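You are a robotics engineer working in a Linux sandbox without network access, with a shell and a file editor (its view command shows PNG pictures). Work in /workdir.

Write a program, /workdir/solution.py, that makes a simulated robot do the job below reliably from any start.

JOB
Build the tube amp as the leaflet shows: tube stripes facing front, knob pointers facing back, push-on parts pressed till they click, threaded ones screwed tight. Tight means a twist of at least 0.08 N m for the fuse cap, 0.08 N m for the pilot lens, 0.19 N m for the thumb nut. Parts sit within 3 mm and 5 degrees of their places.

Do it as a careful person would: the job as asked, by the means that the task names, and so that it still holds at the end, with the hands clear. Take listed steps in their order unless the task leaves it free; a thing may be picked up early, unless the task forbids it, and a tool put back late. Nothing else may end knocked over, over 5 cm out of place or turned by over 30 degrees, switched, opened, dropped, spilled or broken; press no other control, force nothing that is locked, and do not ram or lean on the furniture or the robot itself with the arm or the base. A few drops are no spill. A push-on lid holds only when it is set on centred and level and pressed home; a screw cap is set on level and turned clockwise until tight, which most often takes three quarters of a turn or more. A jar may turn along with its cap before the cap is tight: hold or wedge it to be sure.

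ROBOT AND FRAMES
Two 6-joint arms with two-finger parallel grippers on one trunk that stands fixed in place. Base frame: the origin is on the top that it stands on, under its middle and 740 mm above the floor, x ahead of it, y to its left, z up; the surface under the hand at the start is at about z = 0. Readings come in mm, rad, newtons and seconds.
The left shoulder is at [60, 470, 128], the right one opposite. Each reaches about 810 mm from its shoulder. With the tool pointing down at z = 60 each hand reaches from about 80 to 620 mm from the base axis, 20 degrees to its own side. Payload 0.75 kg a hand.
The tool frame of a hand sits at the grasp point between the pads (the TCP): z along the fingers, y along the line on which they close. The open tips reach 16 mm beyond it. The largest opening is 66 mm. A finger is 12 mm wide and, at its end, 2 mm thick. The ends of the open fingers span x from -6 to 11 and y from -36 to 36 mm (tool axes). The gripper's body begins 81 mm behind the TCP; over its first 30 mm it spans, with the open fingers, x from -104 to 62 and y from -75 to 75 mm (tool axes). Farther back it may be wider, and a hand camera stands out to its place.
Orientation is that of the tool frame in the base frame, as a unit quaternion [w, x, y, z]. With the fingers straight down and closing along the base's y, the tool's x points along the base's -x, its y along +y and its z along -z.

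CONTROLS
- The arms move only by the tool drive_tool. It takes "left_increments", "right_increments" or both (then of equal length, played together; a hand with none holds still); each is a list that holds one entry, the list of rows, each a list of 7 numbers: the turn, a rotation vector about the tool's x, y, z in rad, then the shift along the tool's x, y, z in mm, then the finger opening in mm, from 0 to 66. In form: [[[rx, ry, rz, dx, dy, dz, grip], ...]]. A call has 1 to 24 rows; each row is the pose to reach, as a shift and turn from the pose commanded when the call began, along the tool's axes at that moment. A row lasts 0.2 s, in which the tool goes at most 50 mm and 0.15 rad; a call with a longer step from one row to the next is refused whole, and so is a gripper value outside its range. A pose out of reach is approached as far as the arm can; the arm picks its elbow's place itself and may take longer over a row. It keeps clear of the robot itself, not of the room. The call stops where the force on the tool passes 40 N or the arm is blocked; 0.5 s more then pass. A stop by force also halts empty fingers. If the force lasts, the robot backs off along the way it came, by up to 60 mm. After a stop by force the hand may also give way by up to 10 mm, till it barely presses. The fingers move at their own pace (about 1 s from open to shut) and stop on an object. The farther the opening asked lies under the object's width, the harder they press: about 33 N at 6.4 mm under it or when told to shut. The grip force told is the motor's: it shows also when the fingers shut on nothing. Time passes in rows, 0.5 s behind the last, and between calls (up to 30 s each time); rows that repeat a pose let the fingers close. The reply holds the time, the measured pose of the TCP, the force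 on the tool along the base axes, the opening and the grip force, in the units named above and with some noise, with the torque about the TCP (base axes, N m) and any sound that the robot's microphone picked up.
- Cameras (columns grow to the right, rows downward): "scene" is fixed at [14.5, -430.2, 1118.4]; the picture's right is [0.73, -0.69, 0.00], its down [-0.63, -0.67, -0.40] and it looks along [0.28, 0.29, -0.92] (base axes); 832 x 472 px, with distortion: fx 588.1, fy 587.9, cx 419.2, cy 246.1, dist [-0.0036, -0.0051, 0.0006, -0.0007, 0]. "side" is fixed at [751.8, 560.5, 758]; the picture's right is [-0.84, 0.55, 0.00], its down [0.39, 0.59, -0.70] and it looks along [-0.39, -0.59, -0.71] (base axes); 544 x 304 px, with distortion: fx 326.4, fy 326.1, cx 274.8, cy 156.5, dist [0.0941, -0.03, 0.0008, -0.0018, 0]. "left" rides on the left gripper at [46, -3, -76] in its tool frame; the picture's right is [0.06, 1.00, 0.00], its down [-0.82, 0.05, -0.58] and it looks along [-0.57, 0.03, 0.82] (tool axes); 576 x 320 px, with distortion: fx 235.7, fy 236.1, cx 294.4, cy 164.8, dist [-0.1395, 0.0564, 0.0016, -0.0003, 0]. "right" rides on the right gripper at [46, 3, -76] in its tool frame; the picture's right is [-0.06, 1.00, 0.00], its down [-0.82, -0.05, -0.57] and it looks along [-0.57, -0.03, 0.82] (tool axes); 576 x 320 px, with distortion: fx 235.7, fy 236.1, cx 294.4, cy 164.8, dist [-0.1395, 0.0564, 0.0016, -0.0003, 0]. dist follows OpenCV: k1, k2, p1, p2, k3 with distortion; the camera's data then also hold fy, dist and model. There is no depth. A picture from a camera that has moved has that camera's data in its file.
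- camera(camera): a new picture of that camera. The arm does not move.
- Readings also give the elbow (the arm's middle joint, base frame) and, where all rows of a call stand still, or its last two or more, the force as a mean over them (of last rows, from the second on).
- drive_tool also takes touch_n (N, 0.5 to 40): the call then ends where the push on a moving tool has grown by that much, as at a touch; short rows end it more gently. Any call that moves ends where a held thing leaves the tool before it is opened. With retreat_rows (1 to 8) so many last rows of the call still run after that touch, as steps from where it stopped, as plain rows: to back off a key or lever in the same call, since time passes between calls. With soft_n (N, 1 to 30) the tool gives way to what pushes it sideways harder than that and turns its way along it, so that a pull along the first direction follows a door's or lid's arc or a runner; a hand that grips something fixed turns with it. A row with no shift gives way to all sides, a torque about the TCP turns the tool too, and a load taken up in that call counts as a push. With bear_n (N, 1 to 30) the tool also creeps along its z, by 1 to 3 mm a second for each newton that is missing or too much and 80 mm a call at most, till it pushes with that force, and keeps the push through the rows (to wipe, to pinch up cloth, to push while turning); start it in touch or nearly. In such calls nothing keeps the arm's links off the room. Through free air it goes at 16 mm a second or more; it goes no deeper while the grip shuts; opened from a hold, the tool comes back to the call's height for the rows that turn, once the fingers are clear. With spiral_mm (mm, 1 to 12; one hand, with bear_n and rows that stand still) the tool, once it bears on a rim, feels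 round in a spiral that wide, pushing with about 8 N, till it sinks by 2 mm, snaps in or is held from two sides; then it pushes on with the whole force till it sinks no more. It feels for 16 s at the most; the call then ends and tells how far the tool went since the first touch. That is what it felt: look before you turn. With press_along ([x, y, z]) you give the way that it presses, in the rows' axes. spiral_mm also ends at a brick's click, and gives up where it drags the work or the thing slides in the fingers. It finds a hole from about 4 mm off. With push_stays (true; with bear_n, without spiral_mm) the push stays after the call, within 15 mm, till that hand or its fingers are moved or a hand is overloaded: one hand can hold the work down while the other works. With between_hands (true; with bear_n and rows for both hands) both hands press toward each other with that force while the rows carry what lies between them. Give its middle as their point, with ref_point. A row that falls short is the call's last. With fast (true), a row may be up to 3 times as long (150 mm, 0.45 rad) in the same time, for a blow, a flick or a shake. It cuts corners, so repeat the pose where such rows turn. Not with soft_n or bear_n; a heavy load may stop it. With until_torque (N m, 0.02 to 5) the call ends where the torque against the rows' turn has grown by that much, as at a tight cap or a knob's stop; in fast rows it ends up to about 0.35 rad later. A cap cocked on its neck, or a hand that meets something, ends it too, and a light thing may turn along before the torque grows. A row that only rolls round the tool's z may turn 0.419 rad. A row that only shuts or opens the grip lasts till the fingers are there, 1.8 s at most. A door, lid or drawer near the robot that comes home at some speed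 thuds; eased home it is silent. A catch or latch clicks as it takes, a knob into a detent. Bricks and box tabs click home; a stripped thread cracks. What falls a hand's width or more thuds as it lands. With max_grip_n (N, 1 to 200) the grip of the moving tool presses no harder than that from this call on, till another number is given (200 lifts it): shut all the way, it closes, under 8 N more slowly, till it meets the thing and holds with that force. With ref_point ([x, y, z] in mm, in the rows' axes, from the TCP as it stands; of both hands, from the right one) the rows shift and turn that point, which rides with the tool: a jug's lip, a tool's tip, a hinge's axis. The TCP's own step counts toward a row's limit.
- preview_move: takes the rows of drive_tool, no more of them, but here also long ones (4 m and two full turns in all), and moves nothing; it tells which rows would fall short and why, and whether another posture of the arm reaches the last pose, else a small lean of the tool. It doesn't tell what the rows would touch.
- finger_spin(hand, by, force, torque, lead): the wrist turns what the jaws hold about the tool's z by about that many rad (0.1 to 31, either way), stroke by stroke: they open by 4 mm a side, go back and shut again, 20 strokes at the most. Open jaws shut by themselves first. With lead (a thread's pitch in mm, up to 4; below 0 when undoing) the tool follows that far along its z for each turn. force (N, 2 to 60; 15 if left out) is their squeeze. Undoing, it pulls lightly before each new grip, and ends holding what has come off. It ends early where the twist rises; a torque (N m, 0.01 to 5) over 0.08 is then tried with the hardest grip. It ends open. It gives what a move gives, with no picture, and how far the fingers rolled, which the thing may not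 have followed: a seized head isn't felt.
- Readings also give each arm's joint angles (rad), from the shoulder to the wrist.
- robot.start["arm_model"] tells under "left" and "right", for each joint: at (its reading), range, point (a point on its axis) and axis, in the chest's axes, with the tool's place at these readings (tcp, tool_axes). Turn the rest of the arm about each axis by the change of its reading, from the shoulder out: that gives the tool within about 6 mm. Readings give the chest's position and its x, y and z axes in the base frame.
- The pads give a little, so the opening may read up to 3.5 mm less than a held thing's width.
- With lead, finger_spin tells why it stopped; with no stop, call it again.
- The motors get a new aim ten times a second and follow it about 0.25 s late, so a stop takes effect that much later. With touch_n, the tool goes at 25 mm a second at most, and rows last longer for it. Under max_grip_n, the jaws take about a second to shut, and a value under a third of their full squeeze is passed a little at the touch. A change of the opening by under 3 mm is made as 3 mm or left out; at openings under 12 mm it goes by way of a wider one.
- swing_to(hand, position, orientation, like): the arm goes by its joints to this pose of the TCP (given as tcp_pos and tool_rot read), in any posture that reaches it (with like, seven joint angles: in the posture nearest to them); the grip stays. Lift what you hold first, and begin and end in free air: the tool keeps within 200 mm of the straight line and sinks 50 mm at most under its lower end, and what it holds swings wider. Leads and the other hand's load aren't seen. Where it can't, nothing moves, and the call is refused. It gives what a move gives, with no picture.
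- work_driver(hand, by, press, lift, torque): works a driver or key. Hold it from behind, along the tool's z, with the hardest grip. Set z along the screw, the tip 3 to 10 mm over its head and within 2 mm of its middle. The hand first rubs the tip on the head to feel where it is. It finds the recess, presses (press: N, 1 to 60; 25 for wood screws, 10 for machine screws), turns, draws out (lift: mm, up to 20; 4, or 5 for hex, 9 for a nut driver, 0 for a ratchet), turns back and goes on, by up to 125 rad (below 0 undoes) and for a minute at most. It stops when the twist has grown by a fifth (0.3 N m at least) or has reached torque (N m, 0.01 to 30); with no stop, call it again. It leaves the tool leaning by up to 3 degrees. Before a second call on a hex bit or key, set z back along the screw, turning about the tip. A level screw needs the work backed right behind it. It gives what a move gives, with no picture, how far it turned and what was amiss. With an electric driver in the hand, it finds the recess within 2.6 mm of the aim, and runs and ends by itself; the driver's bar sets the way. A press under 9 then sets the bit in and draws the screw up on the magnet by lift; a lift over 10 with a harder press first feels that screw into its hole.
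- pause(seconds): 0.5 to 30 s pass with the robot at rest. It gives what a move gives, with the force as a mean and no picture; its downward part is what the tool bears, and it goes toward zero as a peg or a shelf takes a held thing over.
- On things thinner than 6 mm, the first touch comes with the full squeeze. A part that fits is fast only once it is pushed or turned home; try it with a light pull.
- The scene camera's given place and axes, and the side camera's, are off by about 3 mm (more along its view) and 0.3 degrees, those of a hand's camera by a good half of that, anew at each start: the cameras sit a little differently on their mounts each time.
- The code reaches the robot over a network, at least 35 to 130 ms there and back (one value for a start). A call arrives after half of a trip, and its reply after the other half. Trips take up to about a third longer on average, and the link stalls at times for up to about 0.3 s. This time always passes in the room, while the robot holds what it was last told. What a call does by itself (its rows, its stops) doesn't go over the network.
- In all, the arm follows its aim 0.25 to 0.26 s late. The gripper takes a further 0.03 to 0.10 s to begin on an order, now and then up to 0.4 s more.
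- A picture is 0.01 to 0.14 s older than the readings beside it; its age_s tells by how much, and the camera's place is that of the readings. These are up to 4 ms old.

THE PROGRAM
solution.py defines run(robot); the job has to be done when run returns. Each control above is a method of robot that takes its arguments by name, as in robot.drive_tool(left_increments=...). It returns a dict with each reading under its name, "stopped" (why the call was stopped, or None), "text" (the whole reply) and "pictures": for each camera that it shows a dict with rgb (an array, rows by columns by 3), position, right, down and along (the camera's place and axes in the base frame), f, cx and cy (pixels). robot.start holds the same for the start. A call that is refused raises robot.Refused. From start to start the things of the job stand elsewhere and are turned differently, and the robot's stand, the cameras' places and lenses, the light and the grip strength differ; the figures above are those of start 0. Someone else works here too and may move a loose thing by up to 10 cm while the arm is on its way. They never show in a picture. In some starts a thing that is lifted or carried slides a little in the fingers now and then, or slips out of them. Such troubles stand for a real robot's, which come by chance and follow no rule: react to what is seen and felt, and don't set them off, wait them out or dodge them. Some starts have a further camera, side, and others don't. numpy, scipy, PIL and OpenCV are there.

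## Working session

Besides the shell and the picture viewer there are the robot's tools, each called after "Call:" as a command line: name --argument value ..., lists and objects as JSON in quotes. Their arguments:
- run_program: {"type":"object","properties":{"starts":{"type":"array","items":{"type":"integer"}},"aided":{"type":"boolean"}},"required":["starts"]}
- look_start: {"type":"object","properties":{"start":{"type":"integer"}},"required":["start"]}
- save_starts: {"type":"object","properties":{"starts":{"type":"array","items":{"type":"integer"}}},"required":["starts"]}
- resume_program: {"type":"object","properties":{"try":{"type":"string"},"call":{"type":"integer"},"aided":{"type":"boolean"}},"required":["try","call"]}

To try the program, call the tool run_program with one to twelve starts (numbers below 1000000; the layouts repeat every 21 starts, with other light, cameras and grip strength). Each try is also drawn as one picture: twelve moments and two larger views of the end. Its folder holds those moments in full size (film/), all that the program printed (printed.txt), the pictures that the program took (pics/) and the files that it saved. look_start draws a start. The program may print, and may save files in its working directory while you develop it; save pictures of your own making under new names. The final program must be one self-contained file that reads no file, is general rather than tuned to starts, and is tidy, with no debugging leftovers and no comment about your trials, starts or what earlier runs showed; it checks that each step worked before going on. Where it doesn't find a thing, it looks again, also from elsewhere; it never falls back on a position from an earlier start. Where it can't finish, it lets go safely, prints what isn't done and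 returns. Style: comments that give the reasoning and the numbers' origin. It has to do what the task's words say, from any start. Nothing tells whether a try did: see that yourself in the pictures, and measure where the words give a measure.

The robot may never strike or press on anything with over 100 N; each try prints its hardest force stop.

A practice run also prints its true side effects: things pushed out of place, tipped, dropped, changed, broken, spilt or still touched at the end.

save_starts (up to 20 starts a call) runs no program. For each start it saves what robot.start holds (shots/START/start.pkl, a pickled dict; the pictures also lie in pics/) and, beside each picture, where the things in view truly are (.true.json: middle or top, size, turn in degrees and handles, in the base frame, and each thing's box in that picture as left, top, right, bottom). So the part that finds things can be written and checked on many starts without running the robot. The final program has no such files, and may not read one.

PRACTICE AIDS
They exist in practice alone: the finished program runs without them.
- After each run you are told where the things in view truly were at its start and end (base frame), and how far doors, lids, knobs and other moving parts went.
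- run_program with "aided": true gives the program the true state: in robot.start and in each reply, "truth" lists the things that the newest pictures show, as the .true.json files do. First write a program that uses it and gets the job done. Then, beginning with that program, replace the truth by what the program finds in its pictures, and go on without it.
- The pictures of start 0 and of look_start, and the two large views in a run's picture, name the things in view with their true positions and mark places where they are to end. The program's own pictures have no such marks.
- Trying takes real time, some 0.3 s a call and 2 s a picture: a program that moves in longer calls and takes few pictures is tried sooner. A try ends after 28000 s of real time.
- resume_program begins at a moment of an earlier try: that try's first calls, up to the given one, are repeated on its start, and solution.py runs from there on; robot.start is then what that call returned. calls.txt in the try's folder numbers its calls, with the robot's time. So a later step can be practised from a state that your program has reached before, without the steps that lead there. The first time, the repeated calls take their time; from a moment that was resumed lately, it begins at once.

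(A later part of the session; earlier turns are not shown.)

Call:
run_program --starts '[1,2,3,4,6,7,12,13,14,18]' --aided true

```text
start 1: the program ran to its end; ended at 231 s after 101 calls; force stops 0; side effects: none; picture: runs/022_start1/film.png
truly, at the start (base frame, mm): amp chassis middle [283.0, -89.0, 90.0], turned -175.0 degrees; tube guard middle [340.0, -455.0, 24.0], turned 0.0 degrees; small tube middle [236.0, 312.0, 38.0], turned -94.0 degrees; tube shield middle [455.0, 329.0, 23.0], turned -160.0 degrees; small tube middle [232.0, 250.0, 38.0], turned -94.0 degrees; tube shield middle [466.0, 276.0, 22.0], turned 0.0 degrees; small tube middle [228.0, 188.0, 38.0], turned -94.0 degrees; tube shield middle [447.0, 196.0, 23.0], turned 55.0 degrees; power tube middle [296.0, 246.0, 56.0], turned -69.0 degrees; power tube middle [292.0, 184.0, 56.0], turned -129.0 degrees; rectifier tube middle [300.0, 308.0, 52.0], turned -79.0 degrees; filter capacitor middle [387.0, 148.0, 22.0], turned 15.0 degrees; filter capacitor middle [362.0, 360.0, 19.0], turned -110.0 degrees; amp knob middle [259.0, -314.0, 17.0], turned -156.0 degrees; amp knob middle [305.0, -327.0, 17.0], turned -60.0 degrees; amp knob middle [354.0, -328.0, 17.0], turned 33.0 degrees
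truly, at the end (base frame, mm): amp chassis middle [283.0, -89.0, 90.0], turned -175.0 degrees; tube guard middle [340.0, -455.0, 24.0], turned 0.0 degrees; small tube middle [236.0, 312.0, 38.0], turned -94.0 degrees; tube shield middle [455.0, 329.0, 23.0], turned -160.0 degrees; small tube middle [232.0, 250.0, 38.0], turned -94.0 degrees; tube shield middle [466.0, 276.0, 22.0], turned 0.0 degrees; small tube middle [228.0, 188.0, 38.0], turned -94.0 degrees; tube shield middle [447.0, 196.0, 23.0], turned 55.0 degrees; power tube middle [296.0, 246.0, 56.0], turned -69.0 degrees; power tube middle [292.0, 184.0, 56.0], turned -129.0 degrees; rectifier tube middle [300.0, 308.0, 52.0], turned -79.0 degrees; filter capacitor middle [387.0, 148.0, 22.0], turned 15.0 degrees; filter capacitor middle [362.0, 360.0, 19.0], turned -110.0 degrees; amp knob middle [259.0, -314.0, 17.0], turned -156.0 degrees; amp knob middle [305.0, -327.0, 17.0], turned -60.0 degrees; amp knob middle [354.0, -328.0, 17.0], turned 33.0 degrees
7 12 | 7 11 | [63. 52. 51.] 170

start 2: the program ran to its end; ended at 240 s after 105 calls; force stops 0; side effects: none; picture: runs/022_start2/film.png
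truly, at the start (base frame, mm): amp chassis middle [325.0, -75.0, 90.0], turned -90.0 degrees; tube guard middle [340.0, -455.0, 24.0], turned 0.0 degrees; small tube middle [244.0, 307.0, 38.0], turned -90.0 degrees; tube shield middle [418.0, 159.0, 23.0], turned -138.0 degrees; small tube middle [244.0, 245.0, 38.0], turned -90.0 degrees; tube shield middle [352.0, 297.0, 23.0], turned -177.0 degrees; small tube middle [244.0, 183.0, 38.0], turned -90.0 degrees; tube shield middle [352.0, 151.0, 23.0], turned -123.0 degrees; power tube middle [308.0, 245.0, 56.0], turned -65.0 degrees; power tube middle [242.0, 126.0, 15.0], turned 91.0 degrees; rectifier tube middle [308.0, 307.0, 52.0], turned -75.0 degrees; filter capacitor middle [428.0, 249.0, 22.0], turned -120.0 degrees; filter capacitor middle [429.0, 324.0, 22.0], turned -155.0 degrees; amp knob middle [247.0, -314.0, 17.0], turned -143.0 degrees; amp knob middle [305.0, -327.0, 17.0], turned -60.0 degrees; amp knob middle [365.0, -327.0, 17.0], turned -20.0 degrees
truly, at the end (base frame, mm): amp chassis middle [325.0, -75.0, 90.0], turned -90.0 degrees; tube guard middle [340.0, -455.0, 24.0], turned 0.0 degrees; small tube middle [244.0, 307.0, 38.0], turned -90.0 degrees; tube shield middle [418.0, 159.0, 23.0], turned -138.0 degrees; small tube middle [244.0, 245.0, 38.0], turned -90.0 degrees; tube shield middle [352.0, 297.0, 23.0], turned -177.0 degrees; small tube middle [244.0, 183.0, 38.0], turned -90.0 degrees; tube shield middle [352.0, 151.0, 23.0], turned -123.0 degrees; power tube middle [308.0, 245.0, 56.0], turned -65.0 degrees; power tube middle [242.0, 126.0, 15.0], turned 91.0 degrees; rectifier tube middle [308.0, 307.0, 52.0], turned -75.0 degrees; filter capacitor middle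 [428.0, 249.0, 22.0], turned -120.0 degrees; filter capacitor middle [429.0, 324.0, 22.0], turned -155.0 degrees; amp knob middle [247.0, -314.0, 17.0], turned -143.0 degrees; amp knob middle [305.0, -327.0, 17.0], turned -60.0 degrees; amp knob middle [365.0, -327.0, 17.0], turned -20.0 degrees
7 12 | 7 12 | [51. 52. 54.] 187

start 3: the program crashed; ended at 53 s after 18 calls; force stops 0; side effects: none; picture: runs/022_start3/film.png
truly, at the start (base frame, mm): amp chassis middle [268.0, -109.0, 90.0], turned 165.0 degrees; tube guard middle [340.0, -455.0, 24.0], turned 0.0 degrees; small tube middle [244.0, 307.0, 38.0], turned -90.0 degrees; tube shield middle [372.0, 307.0, 39.0], turned -90.0 degrees; small tube middle [244.0, 245.0, 38.0], turned -90.0 degrees; tube shield middle [415.0, 338.0, 23.0], turned -179.0 degrees; small tube middle [244.0, 183.0, 38.0], turned -90.0 degrees; tube shield middle [372.0, 183.0, 39.0], turned -90.0 degrees; power tube middle [308.0, 245.0, 56.0], turned -65.0 degrees; power tube middle [308.0, 183.0, 56.0], turned -125.0 degrees; rectifier tube middle [308.0, 307.0, 52.0], turned -75.0 degrees; filter capacitor middle [424.0, 237.0, 22.0], turned 85.0 degrees; filter capacitor middle [456.0, 186.0, 22.0], turned -78.0 degrees; amp knob middle [264.0, -338.0, 17.0], turned 3.0 degrees; amp knob middle [305.0, -327.0, 17.0], turned -60.0 degrees; amp knob middle [352.0, -339.0, 17.0], turned 170.0 degrees
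truly, at the end (base frame, mm): amp chassis middle [268.0, -109.0, 90.0], turned 165.0 degrees; tube guard middle [340.0, -455.0, 24.0], turned 0.0 degrees; small tube middle [244.0, 307.0, 38.0], turned -90.0 degrees; tube shield middle [372.0, 307.0, 39.0], turned -90.0 degrees; small tube middle [244.0, 245.0, 38.0], turned -90.0 degrees; tube shield middle [415.0, 338.0, 23.0], turned -179.0 degrees; small tube middle [244.0, 183.0, 38.0], turned -90.0 degrees; tube shield middle [372.0, 183.0, 39.0], turned -90.0 degrees; power tube middle [308.0, 245.0, 56.0], turned -65.0 degrees; power tube middle [308.0, 183.0, 56.0], turned -125.0 degrees; rectifier tube middle [308.0, 307.0, 52.0], turned -75.0 degrees; filter capacitor middle [424.0, 237.0, 22.0], turned 85.0 degrees; filter capacitor middle [456.0, 186.0, 22.0], turned -78.0 degrees; amp knob middle [264.0, -338.0, 17.0], turned 3.0 degrees; amp knob middle [305.0, -327.0, 17.0], turned -60.0 degrees; amp knob middle [352.0, -339.0, 17.0], turned 170.0 degrees
Traceback (most recent call last):
  File "solution.py", line 1030, in run
    vs=c.calibrate(a);n=len(vs);s=np.sign(a.shoulder[1])
  File "solution.py", line 978, in calibrate
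    views.append(self.look_from_best(arm, joints, 0.4 * np.array(news)))
                 ~~~~~~~~~~~~~~~~~~~^^^^^^^^^^^^^^^^^^^^^^^^^^^^^^^^^^^
  File "solution.py", line 936, in look_from_best
    raise Trouble(f"the {arm.side} arm finds no place to look from")
<run_path>.Trouble: the left arm finds no place to look from

start 4: the program ran to its end; ended at 226 s after 97 calls; force stops 0; side effects: none; picture: runs/022_start4/film.png
truly, at the start (base frame, mm): amp chassis middle [304.0, -70.0, 90.0], turned -85.0 degrees; tube guard middle [343.0, -455.0, 24.0], turned 1.0 degrees; small tube middle [233.0, 313.0, 38.0], turned -92.0 degrees; tube shield middle [361.0, 307.0, 39.0], turned -92.0 degrees; small tube middle [231.0, 251.0, 38.0], turned -92.0 degrees; tube shield middle [376.0, 247.0, 23.0], turned 32.0 degrees; small tube middle [228.0, 189.0, 38.0], turned -92.0 degrees; tube shield middle [356.0, 183.0, 39.0], turned -92.0 degrees; power tube middle [295.0, 248.0, 56.0], turned -67.0 degrees; power tube middle [292.0, 186.0, 56.0], turned -127.0 degrees; rectifier tube middle [306.0, 463.0, 15.0], turned 103.0 degrees; filter capacitor middle [415.0, 327.0, 22.0], turned 141.0 degrees; filter capacitor middle [421.0, 212.0, 46.0], turned -92.0 degrees; amp knob middle [246.0, -329.0, 17.0], turned -139.0 degrees; amp knob middle [306.0, -327.0, 17.0], turned -59.0 degrees; amp knob middle [366.0, -326.0, 17.0], turned -19.0 degrees
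truly, at the end (base frame, mm): amp chassis middle [304.0, -70.0, 90.0], turned -85.0 degrees; tube guard middle [343.0, -455.0, 24.0], turned 1.0 degrees; small tube middle [233.0, 313.0, 38.0], turned -92.0 degrees; tube shield middle [361.0, 307.0, 39.0], turned -92.0 degrees; small tube middle [231.0, 251.0, 38.0], turned -92.0 degrees; tube shield middle [376.0, 247.0, 23.0], turned 32.0 degrees; small tube middle [228.0, 189.0, 38.0], turned -92.0 degrees; tube shield middle [356.0, 183.0, 39.0], turned -92.0 degrees; power tube middle [295.0, 248.0, 56.0], turned -67.0 degrees; power tube middle [292.0, 186.0, 56.0], turned -127.0 degrees; rectifier tube middle [306.0, 463.0, 15.0], turned 103.0 degrees; filter capacitor middle [415.0, 327.0, 22.0], turned 141.0 degrees; filter capacitor middle [421.0, 212.0, 46.0], turned -92.0 degrees; amp knob middle [246.0, -329.0, 17.0], turned -139.0 degrees; amp knob middle [306.0, -327.0, 17.0], turned -59.0 degrees; amp knob middle [366.0, -326.0, 17.0], turned -19.0 degrees
7 11 | 7 11 | [54. 55. 54.] 179

start 6: the program ran to its end; ended at 234 s after 100 calls; force stops 0; side effects: none; picture: runs/022_start6/film.png
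truly, at the start (base frame, mm): amp chassis middle [325.0, -75.0, 90.0], turned -90.0 degrees; tube guard middle [340.0, -455.0, 24.0], turned 0.0 degrees; small tube middle [244.0, 307.0, 38.0], turned -90.0 degrees; tube shield middle [416.0, 342.0, 23.0], turned 180.0 degrees; small tube middle [244.0, 245.0, 38.0], turned -90.0 degrees; tube shield middle [390.0, 125.0, 15.0], turned -90.0 degrees; small tube middle [244.0, 183.0, 38.0], turned -90.0 degrees; tube shield middle [421.0, 212.0, 23.0], turned 82.0 degrees; power tube middle [308.0, 245.0, 56.0], turned -65.0 degrees; power tube middle [308.0, 183.0, 56.0], turned -125.0 degrees; rectifier tube middle [308.0, 307.0, 52.0], turned -75.0 degrees; filter capacitor middle [470.0, 169.0, 22.0], turned 29.0 degrees; filter capacitor middle [455.0, 270.0, 22.0], turned 17.0 degrees; amp knob middle [245.0, -327.0, 17.0], turned -140.0 degrees; amp knob middle [305.0, -327.0, 17.0], turned -60.0 degrees; amp knob middle [365.0, -327.0, 17.0], turned -20.0 degrees
truly, at the end (base frame, mm): amp chassis middle [325.0, -75.0, 90.0], turned -90.0 degrees; tube guard middle [340.0, -455.0, 24.0], turned 0.0 degrees; small tube middle [244.0, 307.0, 38.0], turned -90.0 degrees; tube shield middle [416.0, 342.0, 23.0], turned 180.0 degrees; small tube middle [244.0, 245.0, 38.0], turned -90.0 degrees; tube shield middle [390.0, 125.0, 15.0], turned -90.0 degrees; small tube middle [244.0, 183.0, 38.0], turned -90.0 degrees; tube shield middle [421.0, 212.0, 23.0], turned 82.0 degrees; power tube middle [308.0, 245.0, 56.0], turned -65.0 degrees; power tube middle [308.0, 183.0, 56.0], turned -125.0 degrees; rectifier tube middle [308.0, 307.0, 52.0], turned -75.0 degrees; filter capacitor middle [470.0,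 169.0, 22.0], turned 29.0 degrees; filter capacitor middle [455.0, 270.0, 22.0], turned 17.0 degrees; amp knob middle [245.0, -327.0, 17.0], turned -140.0 degrees; amp knob middle [305.0, -327.0, 17.0], turned -60.0 degrees; amp knob middle [365.0, -327.0, 17.0], turned -20.0 degrees
7 11 | 7 11 | [57. 52. 51.] 177

start 7: the program ran to its end; ended at 227 s after 99 calls; force stops 0; side effects: none; picture: runs/022_start7/film.png
truly, at the start (base frame, mm): amp chassis middle [341.0, -55.0, 90.0], turned 179.0 degrees; tube guard middle [340.0, -455.0, 24.0], turned 0.0 degrees; small tube middle [230.0, 309.0, 38.0], turned -90.0 degrees; tube shield middle [424.0, 266.0, 23.0], turned -159.0 degrees; small tube middle [229.0, 247.0, 38.0], turned -90.0 degrees; tube shield middle [376.0, 227.0, 23.0], turned 26.0 degrees; small tube middle [229.0, 185.0, 38.0], turned -90.0 degrees; tube shield middle [368.0, 163.0, 23.0], turned 45.0 degrees; power tube middle [293.0, 246.0, 56.0], turned -65.0 degrees; power tube middle [293.0, 184.0, 56.0], turned -125.0 degrees; rectifier tube middle [294.0, 308.0, 52.0], turned -75.0 degrees; filter capacitor middle [437.0, 170.0, 22.0], turned 64.0 degrees; filter capacitor middle [421.0, 214.0, 46.0], turned -90.0 degrees; amp knob middle [258.0, -329.0, 17.0], turned -21.0 degrees; amp knob middle [305.0, -327.0, 17.0], turned -60.0 degrees; amp knob middle [365.0, -327.0, 17.0], turned -20.0 degrees
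truly, at the end (base frame, mm): amp chassis middle [341.0, -55.0, 90.0], turned 179.0 degrees; tube guard middle [340.0, -455.0, 24.0], turned 0.0 degrees; small tube middle [230.0, 309.0, 38.0], turned -90.0 degrees; tube shield middle [424.0, 266.0, 23.0], turned -159.0 degrees; small tube middle [229.0, 247.0, 38.0], turned -90.0 degrees; tube shield middle [376.0, 227.0, 23.0], turned 26.0 degrees; small tube middle [229.0, 185.0, 38.0], turned -90.0 degrees; tube shield middle [368.0, 163.0, 23.0], turned 45.0 degrees; power tube middle [293.0, 246.0, 56.0], turned -65.0 degrees; power tube middle [293.0, 184.0, 56.0], turned -125.0 degrees; rectifier tube middle [294.0, 308.0, 52.0], turned -75.0 degrees; filter capacitor middle [437.0, 170.0, 22.0], turned 64.0 degrees; filter capacitor middle [421.0, 214.0, 46.0], turned -90.0 degrees; amp knob middle [258.0, -329.0, 17.0], turned -21.0 degrees; amp knob middle [305.0, -327.0, 17.0], turned -60.0 degrees; amp knob middle [365.0, -327.0, 17.0], turned -20.0 degrees
7 12 | 7 10 | [52. 53. 50.] 176

start 12: the program ran to its end; ended at 189 s after 89 calls; force stops 0; side effects: none; picture: runs/022_start12/film.png
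truly, at the start (base frame, mm): amp chassis middle [355.0, -6.0, 90.0], turned 6.0 degrees; tube guard middle [346.0, -469.0, 24.0], turned 5.0 degrees; small tube middle [231.0, 308.0, 38.0], turned -87.0 degrees; tube shield middle [408.0, 285.0, 23.0], turned -143.0 degrees; small tube middle [234.0, 246.0, 38.0], turned -87.0 degrees; tube shield middle [353.0, 303.0, 23.0], turned -32.0 degrees; small tube middle [237.0, 184.0, 38.0], turned -87.0 degrees; tube shield middle [364.0, 190.0, 39.0], turned -87.0 degrees; power tube middle [298.0, 249.0, 56.0], turned -62.0 degrees; power tube middle [301.0, 187.0, 56.0], turned -122.0 degrees; rectifier tube middle [295.0, 311.0, 52.0], turned -72.0 degrees; filter capacitor middle [413.0, 351.0, 22.0], turned -105.0 degrees; filter capacitor middle [433.0, 186.0, 22.0], turned -91.0 degrees; amp knob middle [254.0, -344.0, 17.0], turned -167.0 degrees; amp knob middle [301.0, -344.0, 17.0], turned -55.0 degrees; amp knob middle [361.0, -339.0, 17.0], turned -15.0 degrees
truly, at the end (base frame, mm): amp chassis middle [355.0, -6.0, 90.0], turned 6.0 degrees; tube guard middle [346.0, -469.0, 24.0], turned 5.0 degrees; small tube middle [231.0, 308.0, 38.0], turned -87.0 degrees; tube shield middle [408.0, 285.0, 23.0], turned -143.0 degrees; small tube middle [234.0, 246.0, 38.0], turned -87.0 degrees; tube shield middle [353.0, 303.0, 23.0], turned -32.0 degrees; small tube middle [237.0, 184.0, 38.0], turned -87.0 degrees; tube shield middle [364.0, 190.0, 39.0], turned -87.0 degrees; power tube middle [298.0, 249.0, 56.0], turned -62.0 degrees; power tube middle [301.0, 187.0, 56.0], turned -122.0 degrees; rectifier tube middle [295.0, 311.0, 52.0], turned -72.0 degrees; filter capacitor middle [413.0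, 351.0, 22.0], turned -105.0 degrees; filter capacitor middle [433.0, 186.0, 22.0], turned -91.0 degrees; amp knob middle [254.0, -344.0, 17.0], turned -167.0 degrees; amp knob middle [301.0, -344.0, 17.0], turned -55.0 degrees; amp knob middle [361.0, -339.0, 17.0], turned -15.0 degrees
7 10 | 7 9 | [52. 51. 49.] 151

start 13: the program ran to its end; ended at 225 s after 103 calls; force stops 0; side effects: none; picture: runs/022_start13/film.png
truly, at the start (base frame, mm): amp chassis middle [325.0, -75.0, 90.0], turned -90.0 degrees; tube guard middle [340.0, -455.0, 24.0], turned 0.0 degrees; small tube middle [244.0, 307.0, 38.0], turned -90.0 degrees; tube shield middle [388.0, 326.0, 23.0], turned 80.0 degrees; small tube middle [244.0, 245.0, 38.0], turned -90.0 degrees; tube shield middle [372.0, 245.0, 39.0], turned -90.0 degrees; small tube middle [244.0, 183.0, 38.0], turned -90.0 degrees; tube shield middle [380.0, 139.0, 22.0], turned -123.0 degrees; power tube middle [308.0, 245.0, 56.0], turned -65.0 degrees; power tube middle [308.0, 183.0, 56.0], turned -125.0 degrees; rectifier tube middle [308.0, 307.0, 52.0], turned -75.0 degrees; filter capacitor middle [459.0, 283.0, 22.0], turned -77.0 degrees; filter capacitor middle [460.0, 150.0, 22.0], turned -18.0 degrees; amp knob middle [245.0, -327.0, 17.0], turned -140.0 degrees; amp knob middle [305.0, -327.0, 17.0], turned -60.0 degrees; amp knob middle [355.0, -338.0, 17.0], turned 104.0 degrees
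truly, at the end (base frame, mm): amp chassis middle [325.0, -75.0, 90.0], turned -90.0 degrees; tube guard middle [340.0, -455.0, 24.0], turned 0.0 degrees; small tube middle [244.0, 307.0, 38.0], turned -90.0 degrees; tube shield middle [388.0, 326.0, 23.0], turned 80.0 degrees; small tube middle [244.0, 245.0, 38.0], turned -90.0 degrees; tube shield middle [372.0, 245.0, 39.0], turned -90.0 degrees; small tube middle [244.0, 183.0, 38.0], turned -90.0 degrees; tube shield middle [380.0, 139.0, 22.0], turned -123.0 degrees; power tube middle [308.0, 245.0, 56.0], turned -65.0 degrees; power tube middle [308.0, 183.0, 56.0], turned -125.0 degrees; rectifier tube middle [308.0, 307.0, 52.0], turned -75.0 degrees; filter capacitor middle [459.0, 283.0, 22.0], turned -77.0 degrees; filter capacitor middle [460.0, 150.0, 22.0], turned -18.0 degrees; amp knob middle [245.0, -327.0, 17.0], turned -140.0 degrees; amp knob middle [305.0, -327.0, 17.0], turned -60.0 degrees; amp knob middle [355.0, -338.0, 17.0], turned 104.0 degrees
7 12 | 7 12 | [56. 50. 55.] 178

start 14: the program ran to its end; ended at 223 s after 95 calls; force stops 0; side effects: none; picture: runs/022_start14/film.png
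truly, at the start (base frame, mm): amp chassis middle [356.0, -45.0, 90.0], turned -178.0 degrees; tube guard middle [340.0, -455.0, 24.0], turned 0.0 degrees; small tube middle [248.0, 308.0, 38.0], turned -97.0 degrees; tube shield middle [375.0, 292.0, 39.0], turned -97.0 degrees; small tube middle [241.0, 246.0, 38.0], turned -97.0 degrees; tube shield middle [368.0, 231.0, 39.0], turned -97.0 degrees; small tube middle [233.0, 185.0, 38.0], turned -97.0 degrees; tube shield middle [421.0, 150.0, 23.0], turned -7.0 degrees; power tube middle [304.0, 238.0, 56.0], turned -72.0 degrees; power tube middle [296.0, 177.0, 56.0], turned -132.0 degrees; rectifier tube middle [312.0, 300.0, 52.0], turned -82.0 degrees; filter capacitor middle [445.0, 285.0, 22.0], turned 124.0 degrees; filter capacitor middle [445.0, 204.0, 22.0], turned -179.0 degrees; amp knob middle [245.0, -327.0, 17.0], turned -140.0 degrees; amp knob middle [305.0, -327.0, 17.0], turned -60.0 degrees; amp knob middle [365.0, -327.0, 17.0], turned -20.0 degrees
truly, at the end (base frame, mm): amp chassis middle [356.0, -45.0, 90.0], turned -178.0 degrees; tube guard middle [340.0, -455.0, 24.0], turned 0.0 degrees; small tube middle [248.0, 308.0, 38.0], turned -97.0 degrees; tube shield middle [375.0, 292.0, 39.0], turned -97.0 degrees; small tube middle [241.0, 246.0, 38.0], turned -97.0 degrees; tube shield middle [368.0, 231.0, 39.0], turned -97.0 degrees; small tube middle [233.0, 185.0, 38.0], turned -97.0 degrees; tube shield middle [421.0, 150.0, 23.0], turned -7.0 degrees; power tube middle [304.0, 238.0, 56.0], turned -72.0 degrees; power tube middle [296.0, 177.0, 56.0], turned -132.0 degrees; rectifier tube middle [312.0, 300.0, 52.0], turned -82.0 degrees; filter capacitor middle [445.0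, 285.0, 22.0], turned 124.0 degrees; filter capacitor middle [445.0, 204.0, 22.0], turned -179.0 degrees; amp knob middle [245.0, -327.0, 17.0], turned -140.0 degrees; amp knob middle [305.0, -327.0, 17.0], turned -60.0 degrees; amp knob middle [365.0, -327.0, 17.0], turned -20.0 degrees
7 11 | 7 10 | [58. 50. 52.] 176

start 18: the program ran to its end; ended at 237 s after 102 calls; force stops 0; side effects: none; picture: runs/022_start18/film.png
truly, at the start (base frame, mm): amp chassis middle [320.0, -77.0, 90.0], turned -90.0 degrees; tube guard middle [350.0, -460.0, 24.0], turned -3.0 degrees; small tube middle [244.0, 307.0, 38.0], turned -90.0 degrees; tube shield middle [446.0, 325.0, 23.0], turned -175.0 degrees; small tube middle [244.0, 245.0, 38.0], turned -90.0 degrees; tube shield middle [438.0, 123.0, 15.0], turned -105.0 degrees; small tube middle [244.0, 183.0, 38.0], turned -90.0 degrees; tube shield middle [386.0, 179.0, 23.0], turned -93.0 degrees; power tube middle [308.0, 245.0, 56.0], turned -65.0 degrees; power tube middle [308.0, 183.0, 56.0], turned -125.0 degrees; rectifier tube middle [308.0, 307.0, 52.0], turned -75.0 degrees; filter capacitor middle [400.0, 335.0, 22.0], turned 33.0 degrees; filter capacitor middle [365.0, 279.0, 22.0], turned 120.0 degrees; amp knob middle [261.0, -328.0, 17.0], turned -143.0 degrees; amp knob middle [321.0, -331.0, 17.0], turned -63.0 degrees; amp knob middle [381.0, -334.0, 17.0], turned -23.0 degrees
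truly, at the end (base frame, mm): amp chassis middle [320.0, -77.0, 90.0], turned -90.0 degrees; tube guard middle [350.0, -460.0, 24.0], turned -3.0 degrees; small tube middle [244.0, 307.0, 38.0], turned -90.0 degrees; tube shield middle [446.0, 325.0, 23.0], turned -175.0 degrees; small tube middle [244.0, 245.0, 38.0], turned -90.0 degrees; tube shield middle [438.0, 123.0, 15.0], turned -105.0 degrees; small tube middle [244.0, 183.0, 38.0], turned -90.0 degrees; tube shield middle [386.0, 179.0, 23.0], turned -93.0 degrees; power tube middle [308.0, 245.0, 56.0], turned -65.0 degrees; power tube middle [308.0, 183.0, 56.0], turned -125.0 degrees; rectifier tube middle [308.0, 307.0, 52.0], turned -75.0 degrees; filter capacitor middle [400.0, 335.0, 22.0], turned 33.0 degrees; filter capacitor middle [365.0, 279.0, 22.0], turned 120.0 degrees; amp knob middle [261.0, -328.0, 17.0], turned -143.0 degrees; amp knob middle [321.0, -331.0, 17.0], turned -63.0 degrees; amp knob middle [381.0, -334.0, 17.0], turned -23.0 degrees
7 11 | 7 11 | [60. 53. 48.] 172
```

```bash
ls /workdir/runs | tail -12
```

```text
020_start0
021_start0
022_start1
022_start12
022_start13
022_start14
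022_start18
022_start2
022_start3
022_start4
022_start6
022_start7
```

```bash
cd /workdir && wc -l src/*.py x/*.py && cat src/a_geometry.py src/b_body.py
```

```text
  168 src/a_geometry.py
   89 src/b_body.py
  228 src/c_view.py
  165 src/d_shapes.py
  134 src/e_arm.py
  217 src/f_cell.py
  138 x/base.py
   64 x/cal.py
   18 x/dev.py
    5 x/e1.py
   14 x/e2.py
   39 x/e3.py
   16 x/e4.py
   25 x/e5.py
   15 x/e6.py
   17 x/s1.py
 1352 total
"""Builds the tube amp of the leaflet with two arms.

Units are mm, rad, N and s. A pose is a 4 x 4 matrix; "world" is the base frame as the cameras see it.
"""
import itertools
from dataclasses import dataclass, field

import cv2
import numpy as np
from scipy.linalg import block_diag
from scipy.spatial.transform import Rotation

# ------------------------------------------------------------------------------------------------
# Geometry
# ------------------------------------------------------------------------------------------------

X, Y, Z = np.eye(3)
rad = np.radians
norm = np.linalg.norm
inv = np.linalg.inv


class Trouble(Exception):
    """A step did not work; its caller may try it again in another way."""


def unit(v):
    return v / np.maximum(norm(v, axis=-1, keepdims=True), 1e-12)


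def angle_between(a, b):
    return np.arccos(np.clip((unit(a) * unit(b)).sum(-1), -1, 1))


def wrap(angle):
    return (angle + np.pi) % (2 * np.pi) - np.pi


def pose(position=(0, 0, 0), rotation=np.eye(3)):
    """One pose, or a stack of them."""
    position = np.asarray(position, float)
    out = np.zeros(np.broadcast_shapes(position.shape[:-1], rotation.shape[:-2]) + (4, 4))
    out[..., :3, :3], out[..., :3, 3], out[..., 3, 3] = rotation, position, 1
    return out


def shift(x=0.0, y=0.0, z=0.0):
    return pose(np.stack(np.broadcast_arrays(x, y, z), -1))


def rotation(vector):
    vector = np.asarray(vector, float)
    return Rotation.from_rotvec(vector.reshape(-1, 3)).as_matrix().reshape(vector.shape[:-1] + (3, 3))


def rotation_vector(matrix):
    return Rotation.from_matrix(matrix.reshape(-1, 3, 3)).as_rotvec().reshape(matrix.shape[:-2] + (3,))


def turn(axis, angle):
    return pose(rotation=rotation(np.multiply.outer(angle, axis)))


def apply(frame, points):
    return np.asarray(points, float) @ np.swapaxes(frame[..., :3, :3], -1, -2) + frame[..., None, :3, 3]


def place_of(frame):
    return frame[..., :3, 3]


def axis_of(frame):
    return frame[..., :3, 2]


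def yaw_of(frame):
    return np.arctan2(frame[..., 1, 0], frame[..., 0, 0])


def nudged(frame, twist):
    """The frame turned about its own origin and shifted, by (turn, shift) along the outer axes."""
    twist = np.asarray(twist, float)
    return pose(place_of(frame) + twist[..., 3:], rotation(twist[..., :3]) @ frame[..., :3, :3])


def twist_between(start, end):
    """The (turn, shift) for which nudged(start, ...) is end."""
    turned = rotation_vector(end[..., :3, :3] @ np.swapaxes(start[..., :3, :3], -1, -2))
    return np.concatenate([turned, place_of(end) - place_of(start)], -1)


def aligned(frame, direction):
    """The frame with its z turned onto the direction by the shortest way."""
    about = np.cross(axis_of(frame), direction)
    return nudged(frame, np.r_[unit(about) * angle_between(axis_of(frame), direction), 0, 0, 0])


def skew(v):
    return np.array([[0, -v[2], v[1]], [v[2], 0, -v[0]], [-v[1], v[0], 0]])


def carried(offset):
    """Maps a twist at one point of a rigid body to the twist at a point that far from it."""
    out = np.eye(6)
    out[3:, :3] = -skew(offset)
    return out


def spread(degrees, mm):
    """A twist's covariance from the standard deviations of its turn and shift."""
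    return np.diag(np.r_[rad(np.broadcast_to(degrees, 3)), np.broadcast_to(mm, 3)] ** 2)


@dataclass(eq=False)
class Solid:
    """A box, or a cylinder along its z, centred on its frame."""
    frame: np.ndarray
    half: np.ndarray
    round: bool = False

    def moved(self, frame):
        return Solid(frame @ self.frame, self.half, self.round)

    def local(self, points):
        return (points - place_of(self.frame)) @ self.frame[:3, :3]

    def distance(self, points):
        """Signed distance of the points from the surface."""
        p = np.abs(self.local(points))
        if self.round:
            over = np.stack([np.hypot(p[..., 0], p[..., 1]), p[..., 2]], -1) - self.half[1:]
        else:
            over = p - self.half
        return norm(np.maximum(over, 0), axis=-1) + np.minimum(over.max(-1), 0)

    def hides(self, points, eye, grow=0.0):
        """Whether the line of sight from the eye passes through the solid before it reaches each point."""
        start, half = self.local(eye), self.half + grow
        ray = self.local(points) - start + 1e-9
        ends = np.stack([(-half - start) / ray, (half - start) / ray])
        enter, leave = ends.min(0).max(-1), ends.max(0).min(-1)
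        if self.round:
            a, b = (ray[..., :2] ** 2).sum(-1), ray[..., :2] @ start[:2]
            root = np.sqrt(np.maximum(b * b - a * (start[:2] @ start[:2] - half[0] ** 2), 0))
            enter, leave = np.maximum(enter, (-b - root) / a), np.minimum(leave, (-b + root) / a)
        return (enter < leave) & (leave > 0) & ((1 - enter) * norm(ray, axis=-1) > 1.5 + 3 * max(grow, 0))


def box(xs, ys, zs):
    spans = np.array([xs, ys, zs], float)
    return Solid(pose(spans.mean(1)), np.abs(spans[:, 1] - spans[:, 0]) / 2)


def cylinder(x, y, zs, radius):
    return Solid(shift(x, y, np.mean(zs)), np.array([radius, radius, abs(zs[1] - zs[0]) / 2]), True)


def clearance(solids, centres, radii):
    """The least gap between the solids and each set of spheres (centres: ... x n x 3)."""
    flat = centres.reshape(-1, 3)
    low, high = flat.min(0) - np.max(radii) - 25, flat.max(0) + np.max(radii) + 25
    gap = np.full(centres.shape[:-2], 25.0)  # larger gaps all count the same
    for solid in solids:
        reach = np.abs(solid.frame[:3, :3]) @ solid.half
        if np.all(place_of(solid.frame) + reach > low) and np.all(place_of(solid.frame) - reach < high):
            gap = np.minimum(gap, (solid.distance(centres) - radii).min(-1))
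    return gap


# ------------------------------------------------------------------------------------------------
# The arms' and hands' shape
# ------------------------------------------------------------------------------------------------

# Link lengths as in robot.start["arm_model"], taken at zero angles: the upper arm has a crank.
UPPER_ARM, CRANK, FOREARM, WRIST_TO_TCP = np.hypot(59.55, 300), np.arctan2(59.55, 300), 300.0, 199.8
JOINT_AXES = (Z, Y, Y, Z, Y, Z)
JOINT_LINKS = ((0, 0, 0), (0, 0, 0), (59.55, 0, 300), (0, 0, 200), (0, 0, 100), (0, 0, WRIST_TO_TCP))
# Inside the true ranges by about 0.12 rad, and away from the stretched elbow and the straight wrist.
JOINT_LOW = np.array([-2.0, -1.2, 0.45, -2.9, 0.22, -2.92])
JOINT_HIGH = np.array([2.0, 1.10, 2.9, 2.9, 2.08, 2.92])
HAND_DOWN = turn(Y, np.pi)
FULL_OPENING = 66.0
TIP = 16.0  # the finger tips reach this far beyond the TCP

# A finger's sections from tip to root, measured in pictures of one hand taken by the other:
# z, x from, x to, and the inner and outer face counted from the tip's inner face.
FINGER = np.array([[16, -4, 8, 0, 2], [0, -8, 13, 1, 8], [-14, -12, 17, 2.5, 14], [-34, -20, 22, 4, 22],
                   [-55, -29, 32, 6, 27], [-78, -24, 26, 6, 27]], float)


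def joint_frames(shoulder, joints):
    """The frame after each joint; the last one is the tool's."""
    frames, frame = [], pose(shoulder)
    for i, (axis, link) in enumerate(zip(JOINT_AXES, JOINT_LINKS)):
        frame = frame @ pose(link) @ turn(axis, joints[..., i])
        frames.append(frame)
    return frames


def jacobian(shoulder, joints):
    """The tool's twist for a small turn of each joint."""
    frames = joint_frames(shoulder, joints)
    axes = np.array([frame[:3, :3] @ axis for frame, axis in zip(frames, JOINT_AXES)])
    levers = place_of(frames[-1]) - np.array([place_of(frame) for frame in frames])
    return np.hstack([axes, np.cross(axes, levers)]).T


def solve_joints(shoulder, tool):
    """Joint angles for the tool's poses with the elbow up and the wrist bent down; nan where out of reach."""
    x, y, z = np.moveaxis(place_of(tool) - WRIST_TO_TCP * axis_of(tool) - shoulder, -1, 0)
    out, far = np.hypot(x, y), np.sqrt(x * x + y * y + z * z)
    with np.errstate(invalid="ignore"):
        lift = np.arctan2(out, z) - CRANK - np.arccos((UPPER_ARM ** 2 + far ** 2 - FOREARM ** 2) / (2 * UPPER_ARM * far))
        elbow = np.pi + CRANK - np.arccos((UPPER_ARM ** 2 + FOREARM ** 2 - far ** 2) / (2 * UPPER_ARM * FOREARM))
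    waist = np.arctan2(y, x)
    m = turn(Y, -np.nan_to_num(lift + elbow)) @ turn(Z, -waist) @ tool
    return np.stack([waist, lift, elbow, np.arctan2(m[..., 1, 2], m[..., 0, 2]),
                     np.arccos(np.clip(m[..., 2, 2], -1, 1)), np.arctan2(m[..., 2, 1], -m[..., 2, 0])], -1)


def joint_slack(joints):
    """How far the tightest joint is inside its working range; below zero if it is outside."""
    return np.nan_to_num(np.minimum(joints - JOINT_LOW, JOINT_HIGH - joints).min(-1), nan=-1.0)


def finger_spheres():
    """One finger, filled with spheres: rows of x, y from the inner face, z and radius."""
    rows = []
    for z in (15, 12, 8, 3, -3, -11, -21, -33, -47, -64):
        x0, x1, inner, outer = (np.interp(z, FINGER[::-1, 0], FINGER[::-1, i]) for i in range(1, 5))
        radius = (outer - inner) / 2
        count = int(np.clip(np.ceil((x1 - x0) / (2 * radius)), 3, 4))
        rows += [(x, inner + radius, z, radius) for x in np.linspace(x0 + radius, x1 - radius, count)]
    return np.array(rows)


FINGER_SPHERES = finger_spheres()
# Rail, hand camera, camera bracket opposite it and wrist, within the task's bounds of the gripper's body.
BODY_SPHERES = np.array([(x, y, -95, 19) for x in (-22, 11) for y in np.linspace(-60, 60, 7)]
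                        + [(32, 0, -86, 12), (49, 0, -85, 15), (-50, 0, -116, 18), (-66, 0, -116, 20)]
                        + [(x, y, z, 17) for x, z in ((-88, -102), (-80, -124)) for y in (-9, 9)]
                        + [(0, 0, z, 37) for z in (-125, -150, -175, -200)], float)


def hand_spheres(opening):
    """The hand as spheres in tool axes: rows of x, y, z and radius."""
    finger = FINGER_SPHERES + [0, opening / 2, 0, 0]
    return np.vstack([finger, finger * [1, -1, 1, 1], BODY_SPHERES])


def arm_spheres(shoulder, joints):
    """Centres and radii of spheres that cover the forearm and the upper arm."""
    frames = joint_frames(shoulder, joints)
    root, elbow, wrist = (place_of(frames[i])[..., None, :] for i in (1, 2, 4))
    along = np.linspace(0, 1, 8)[:, None]
    return np.concatenate([root + along * (elbow - root), elbow + along * (wrist - elbow)], -2), np.full(16, 42.0)
```

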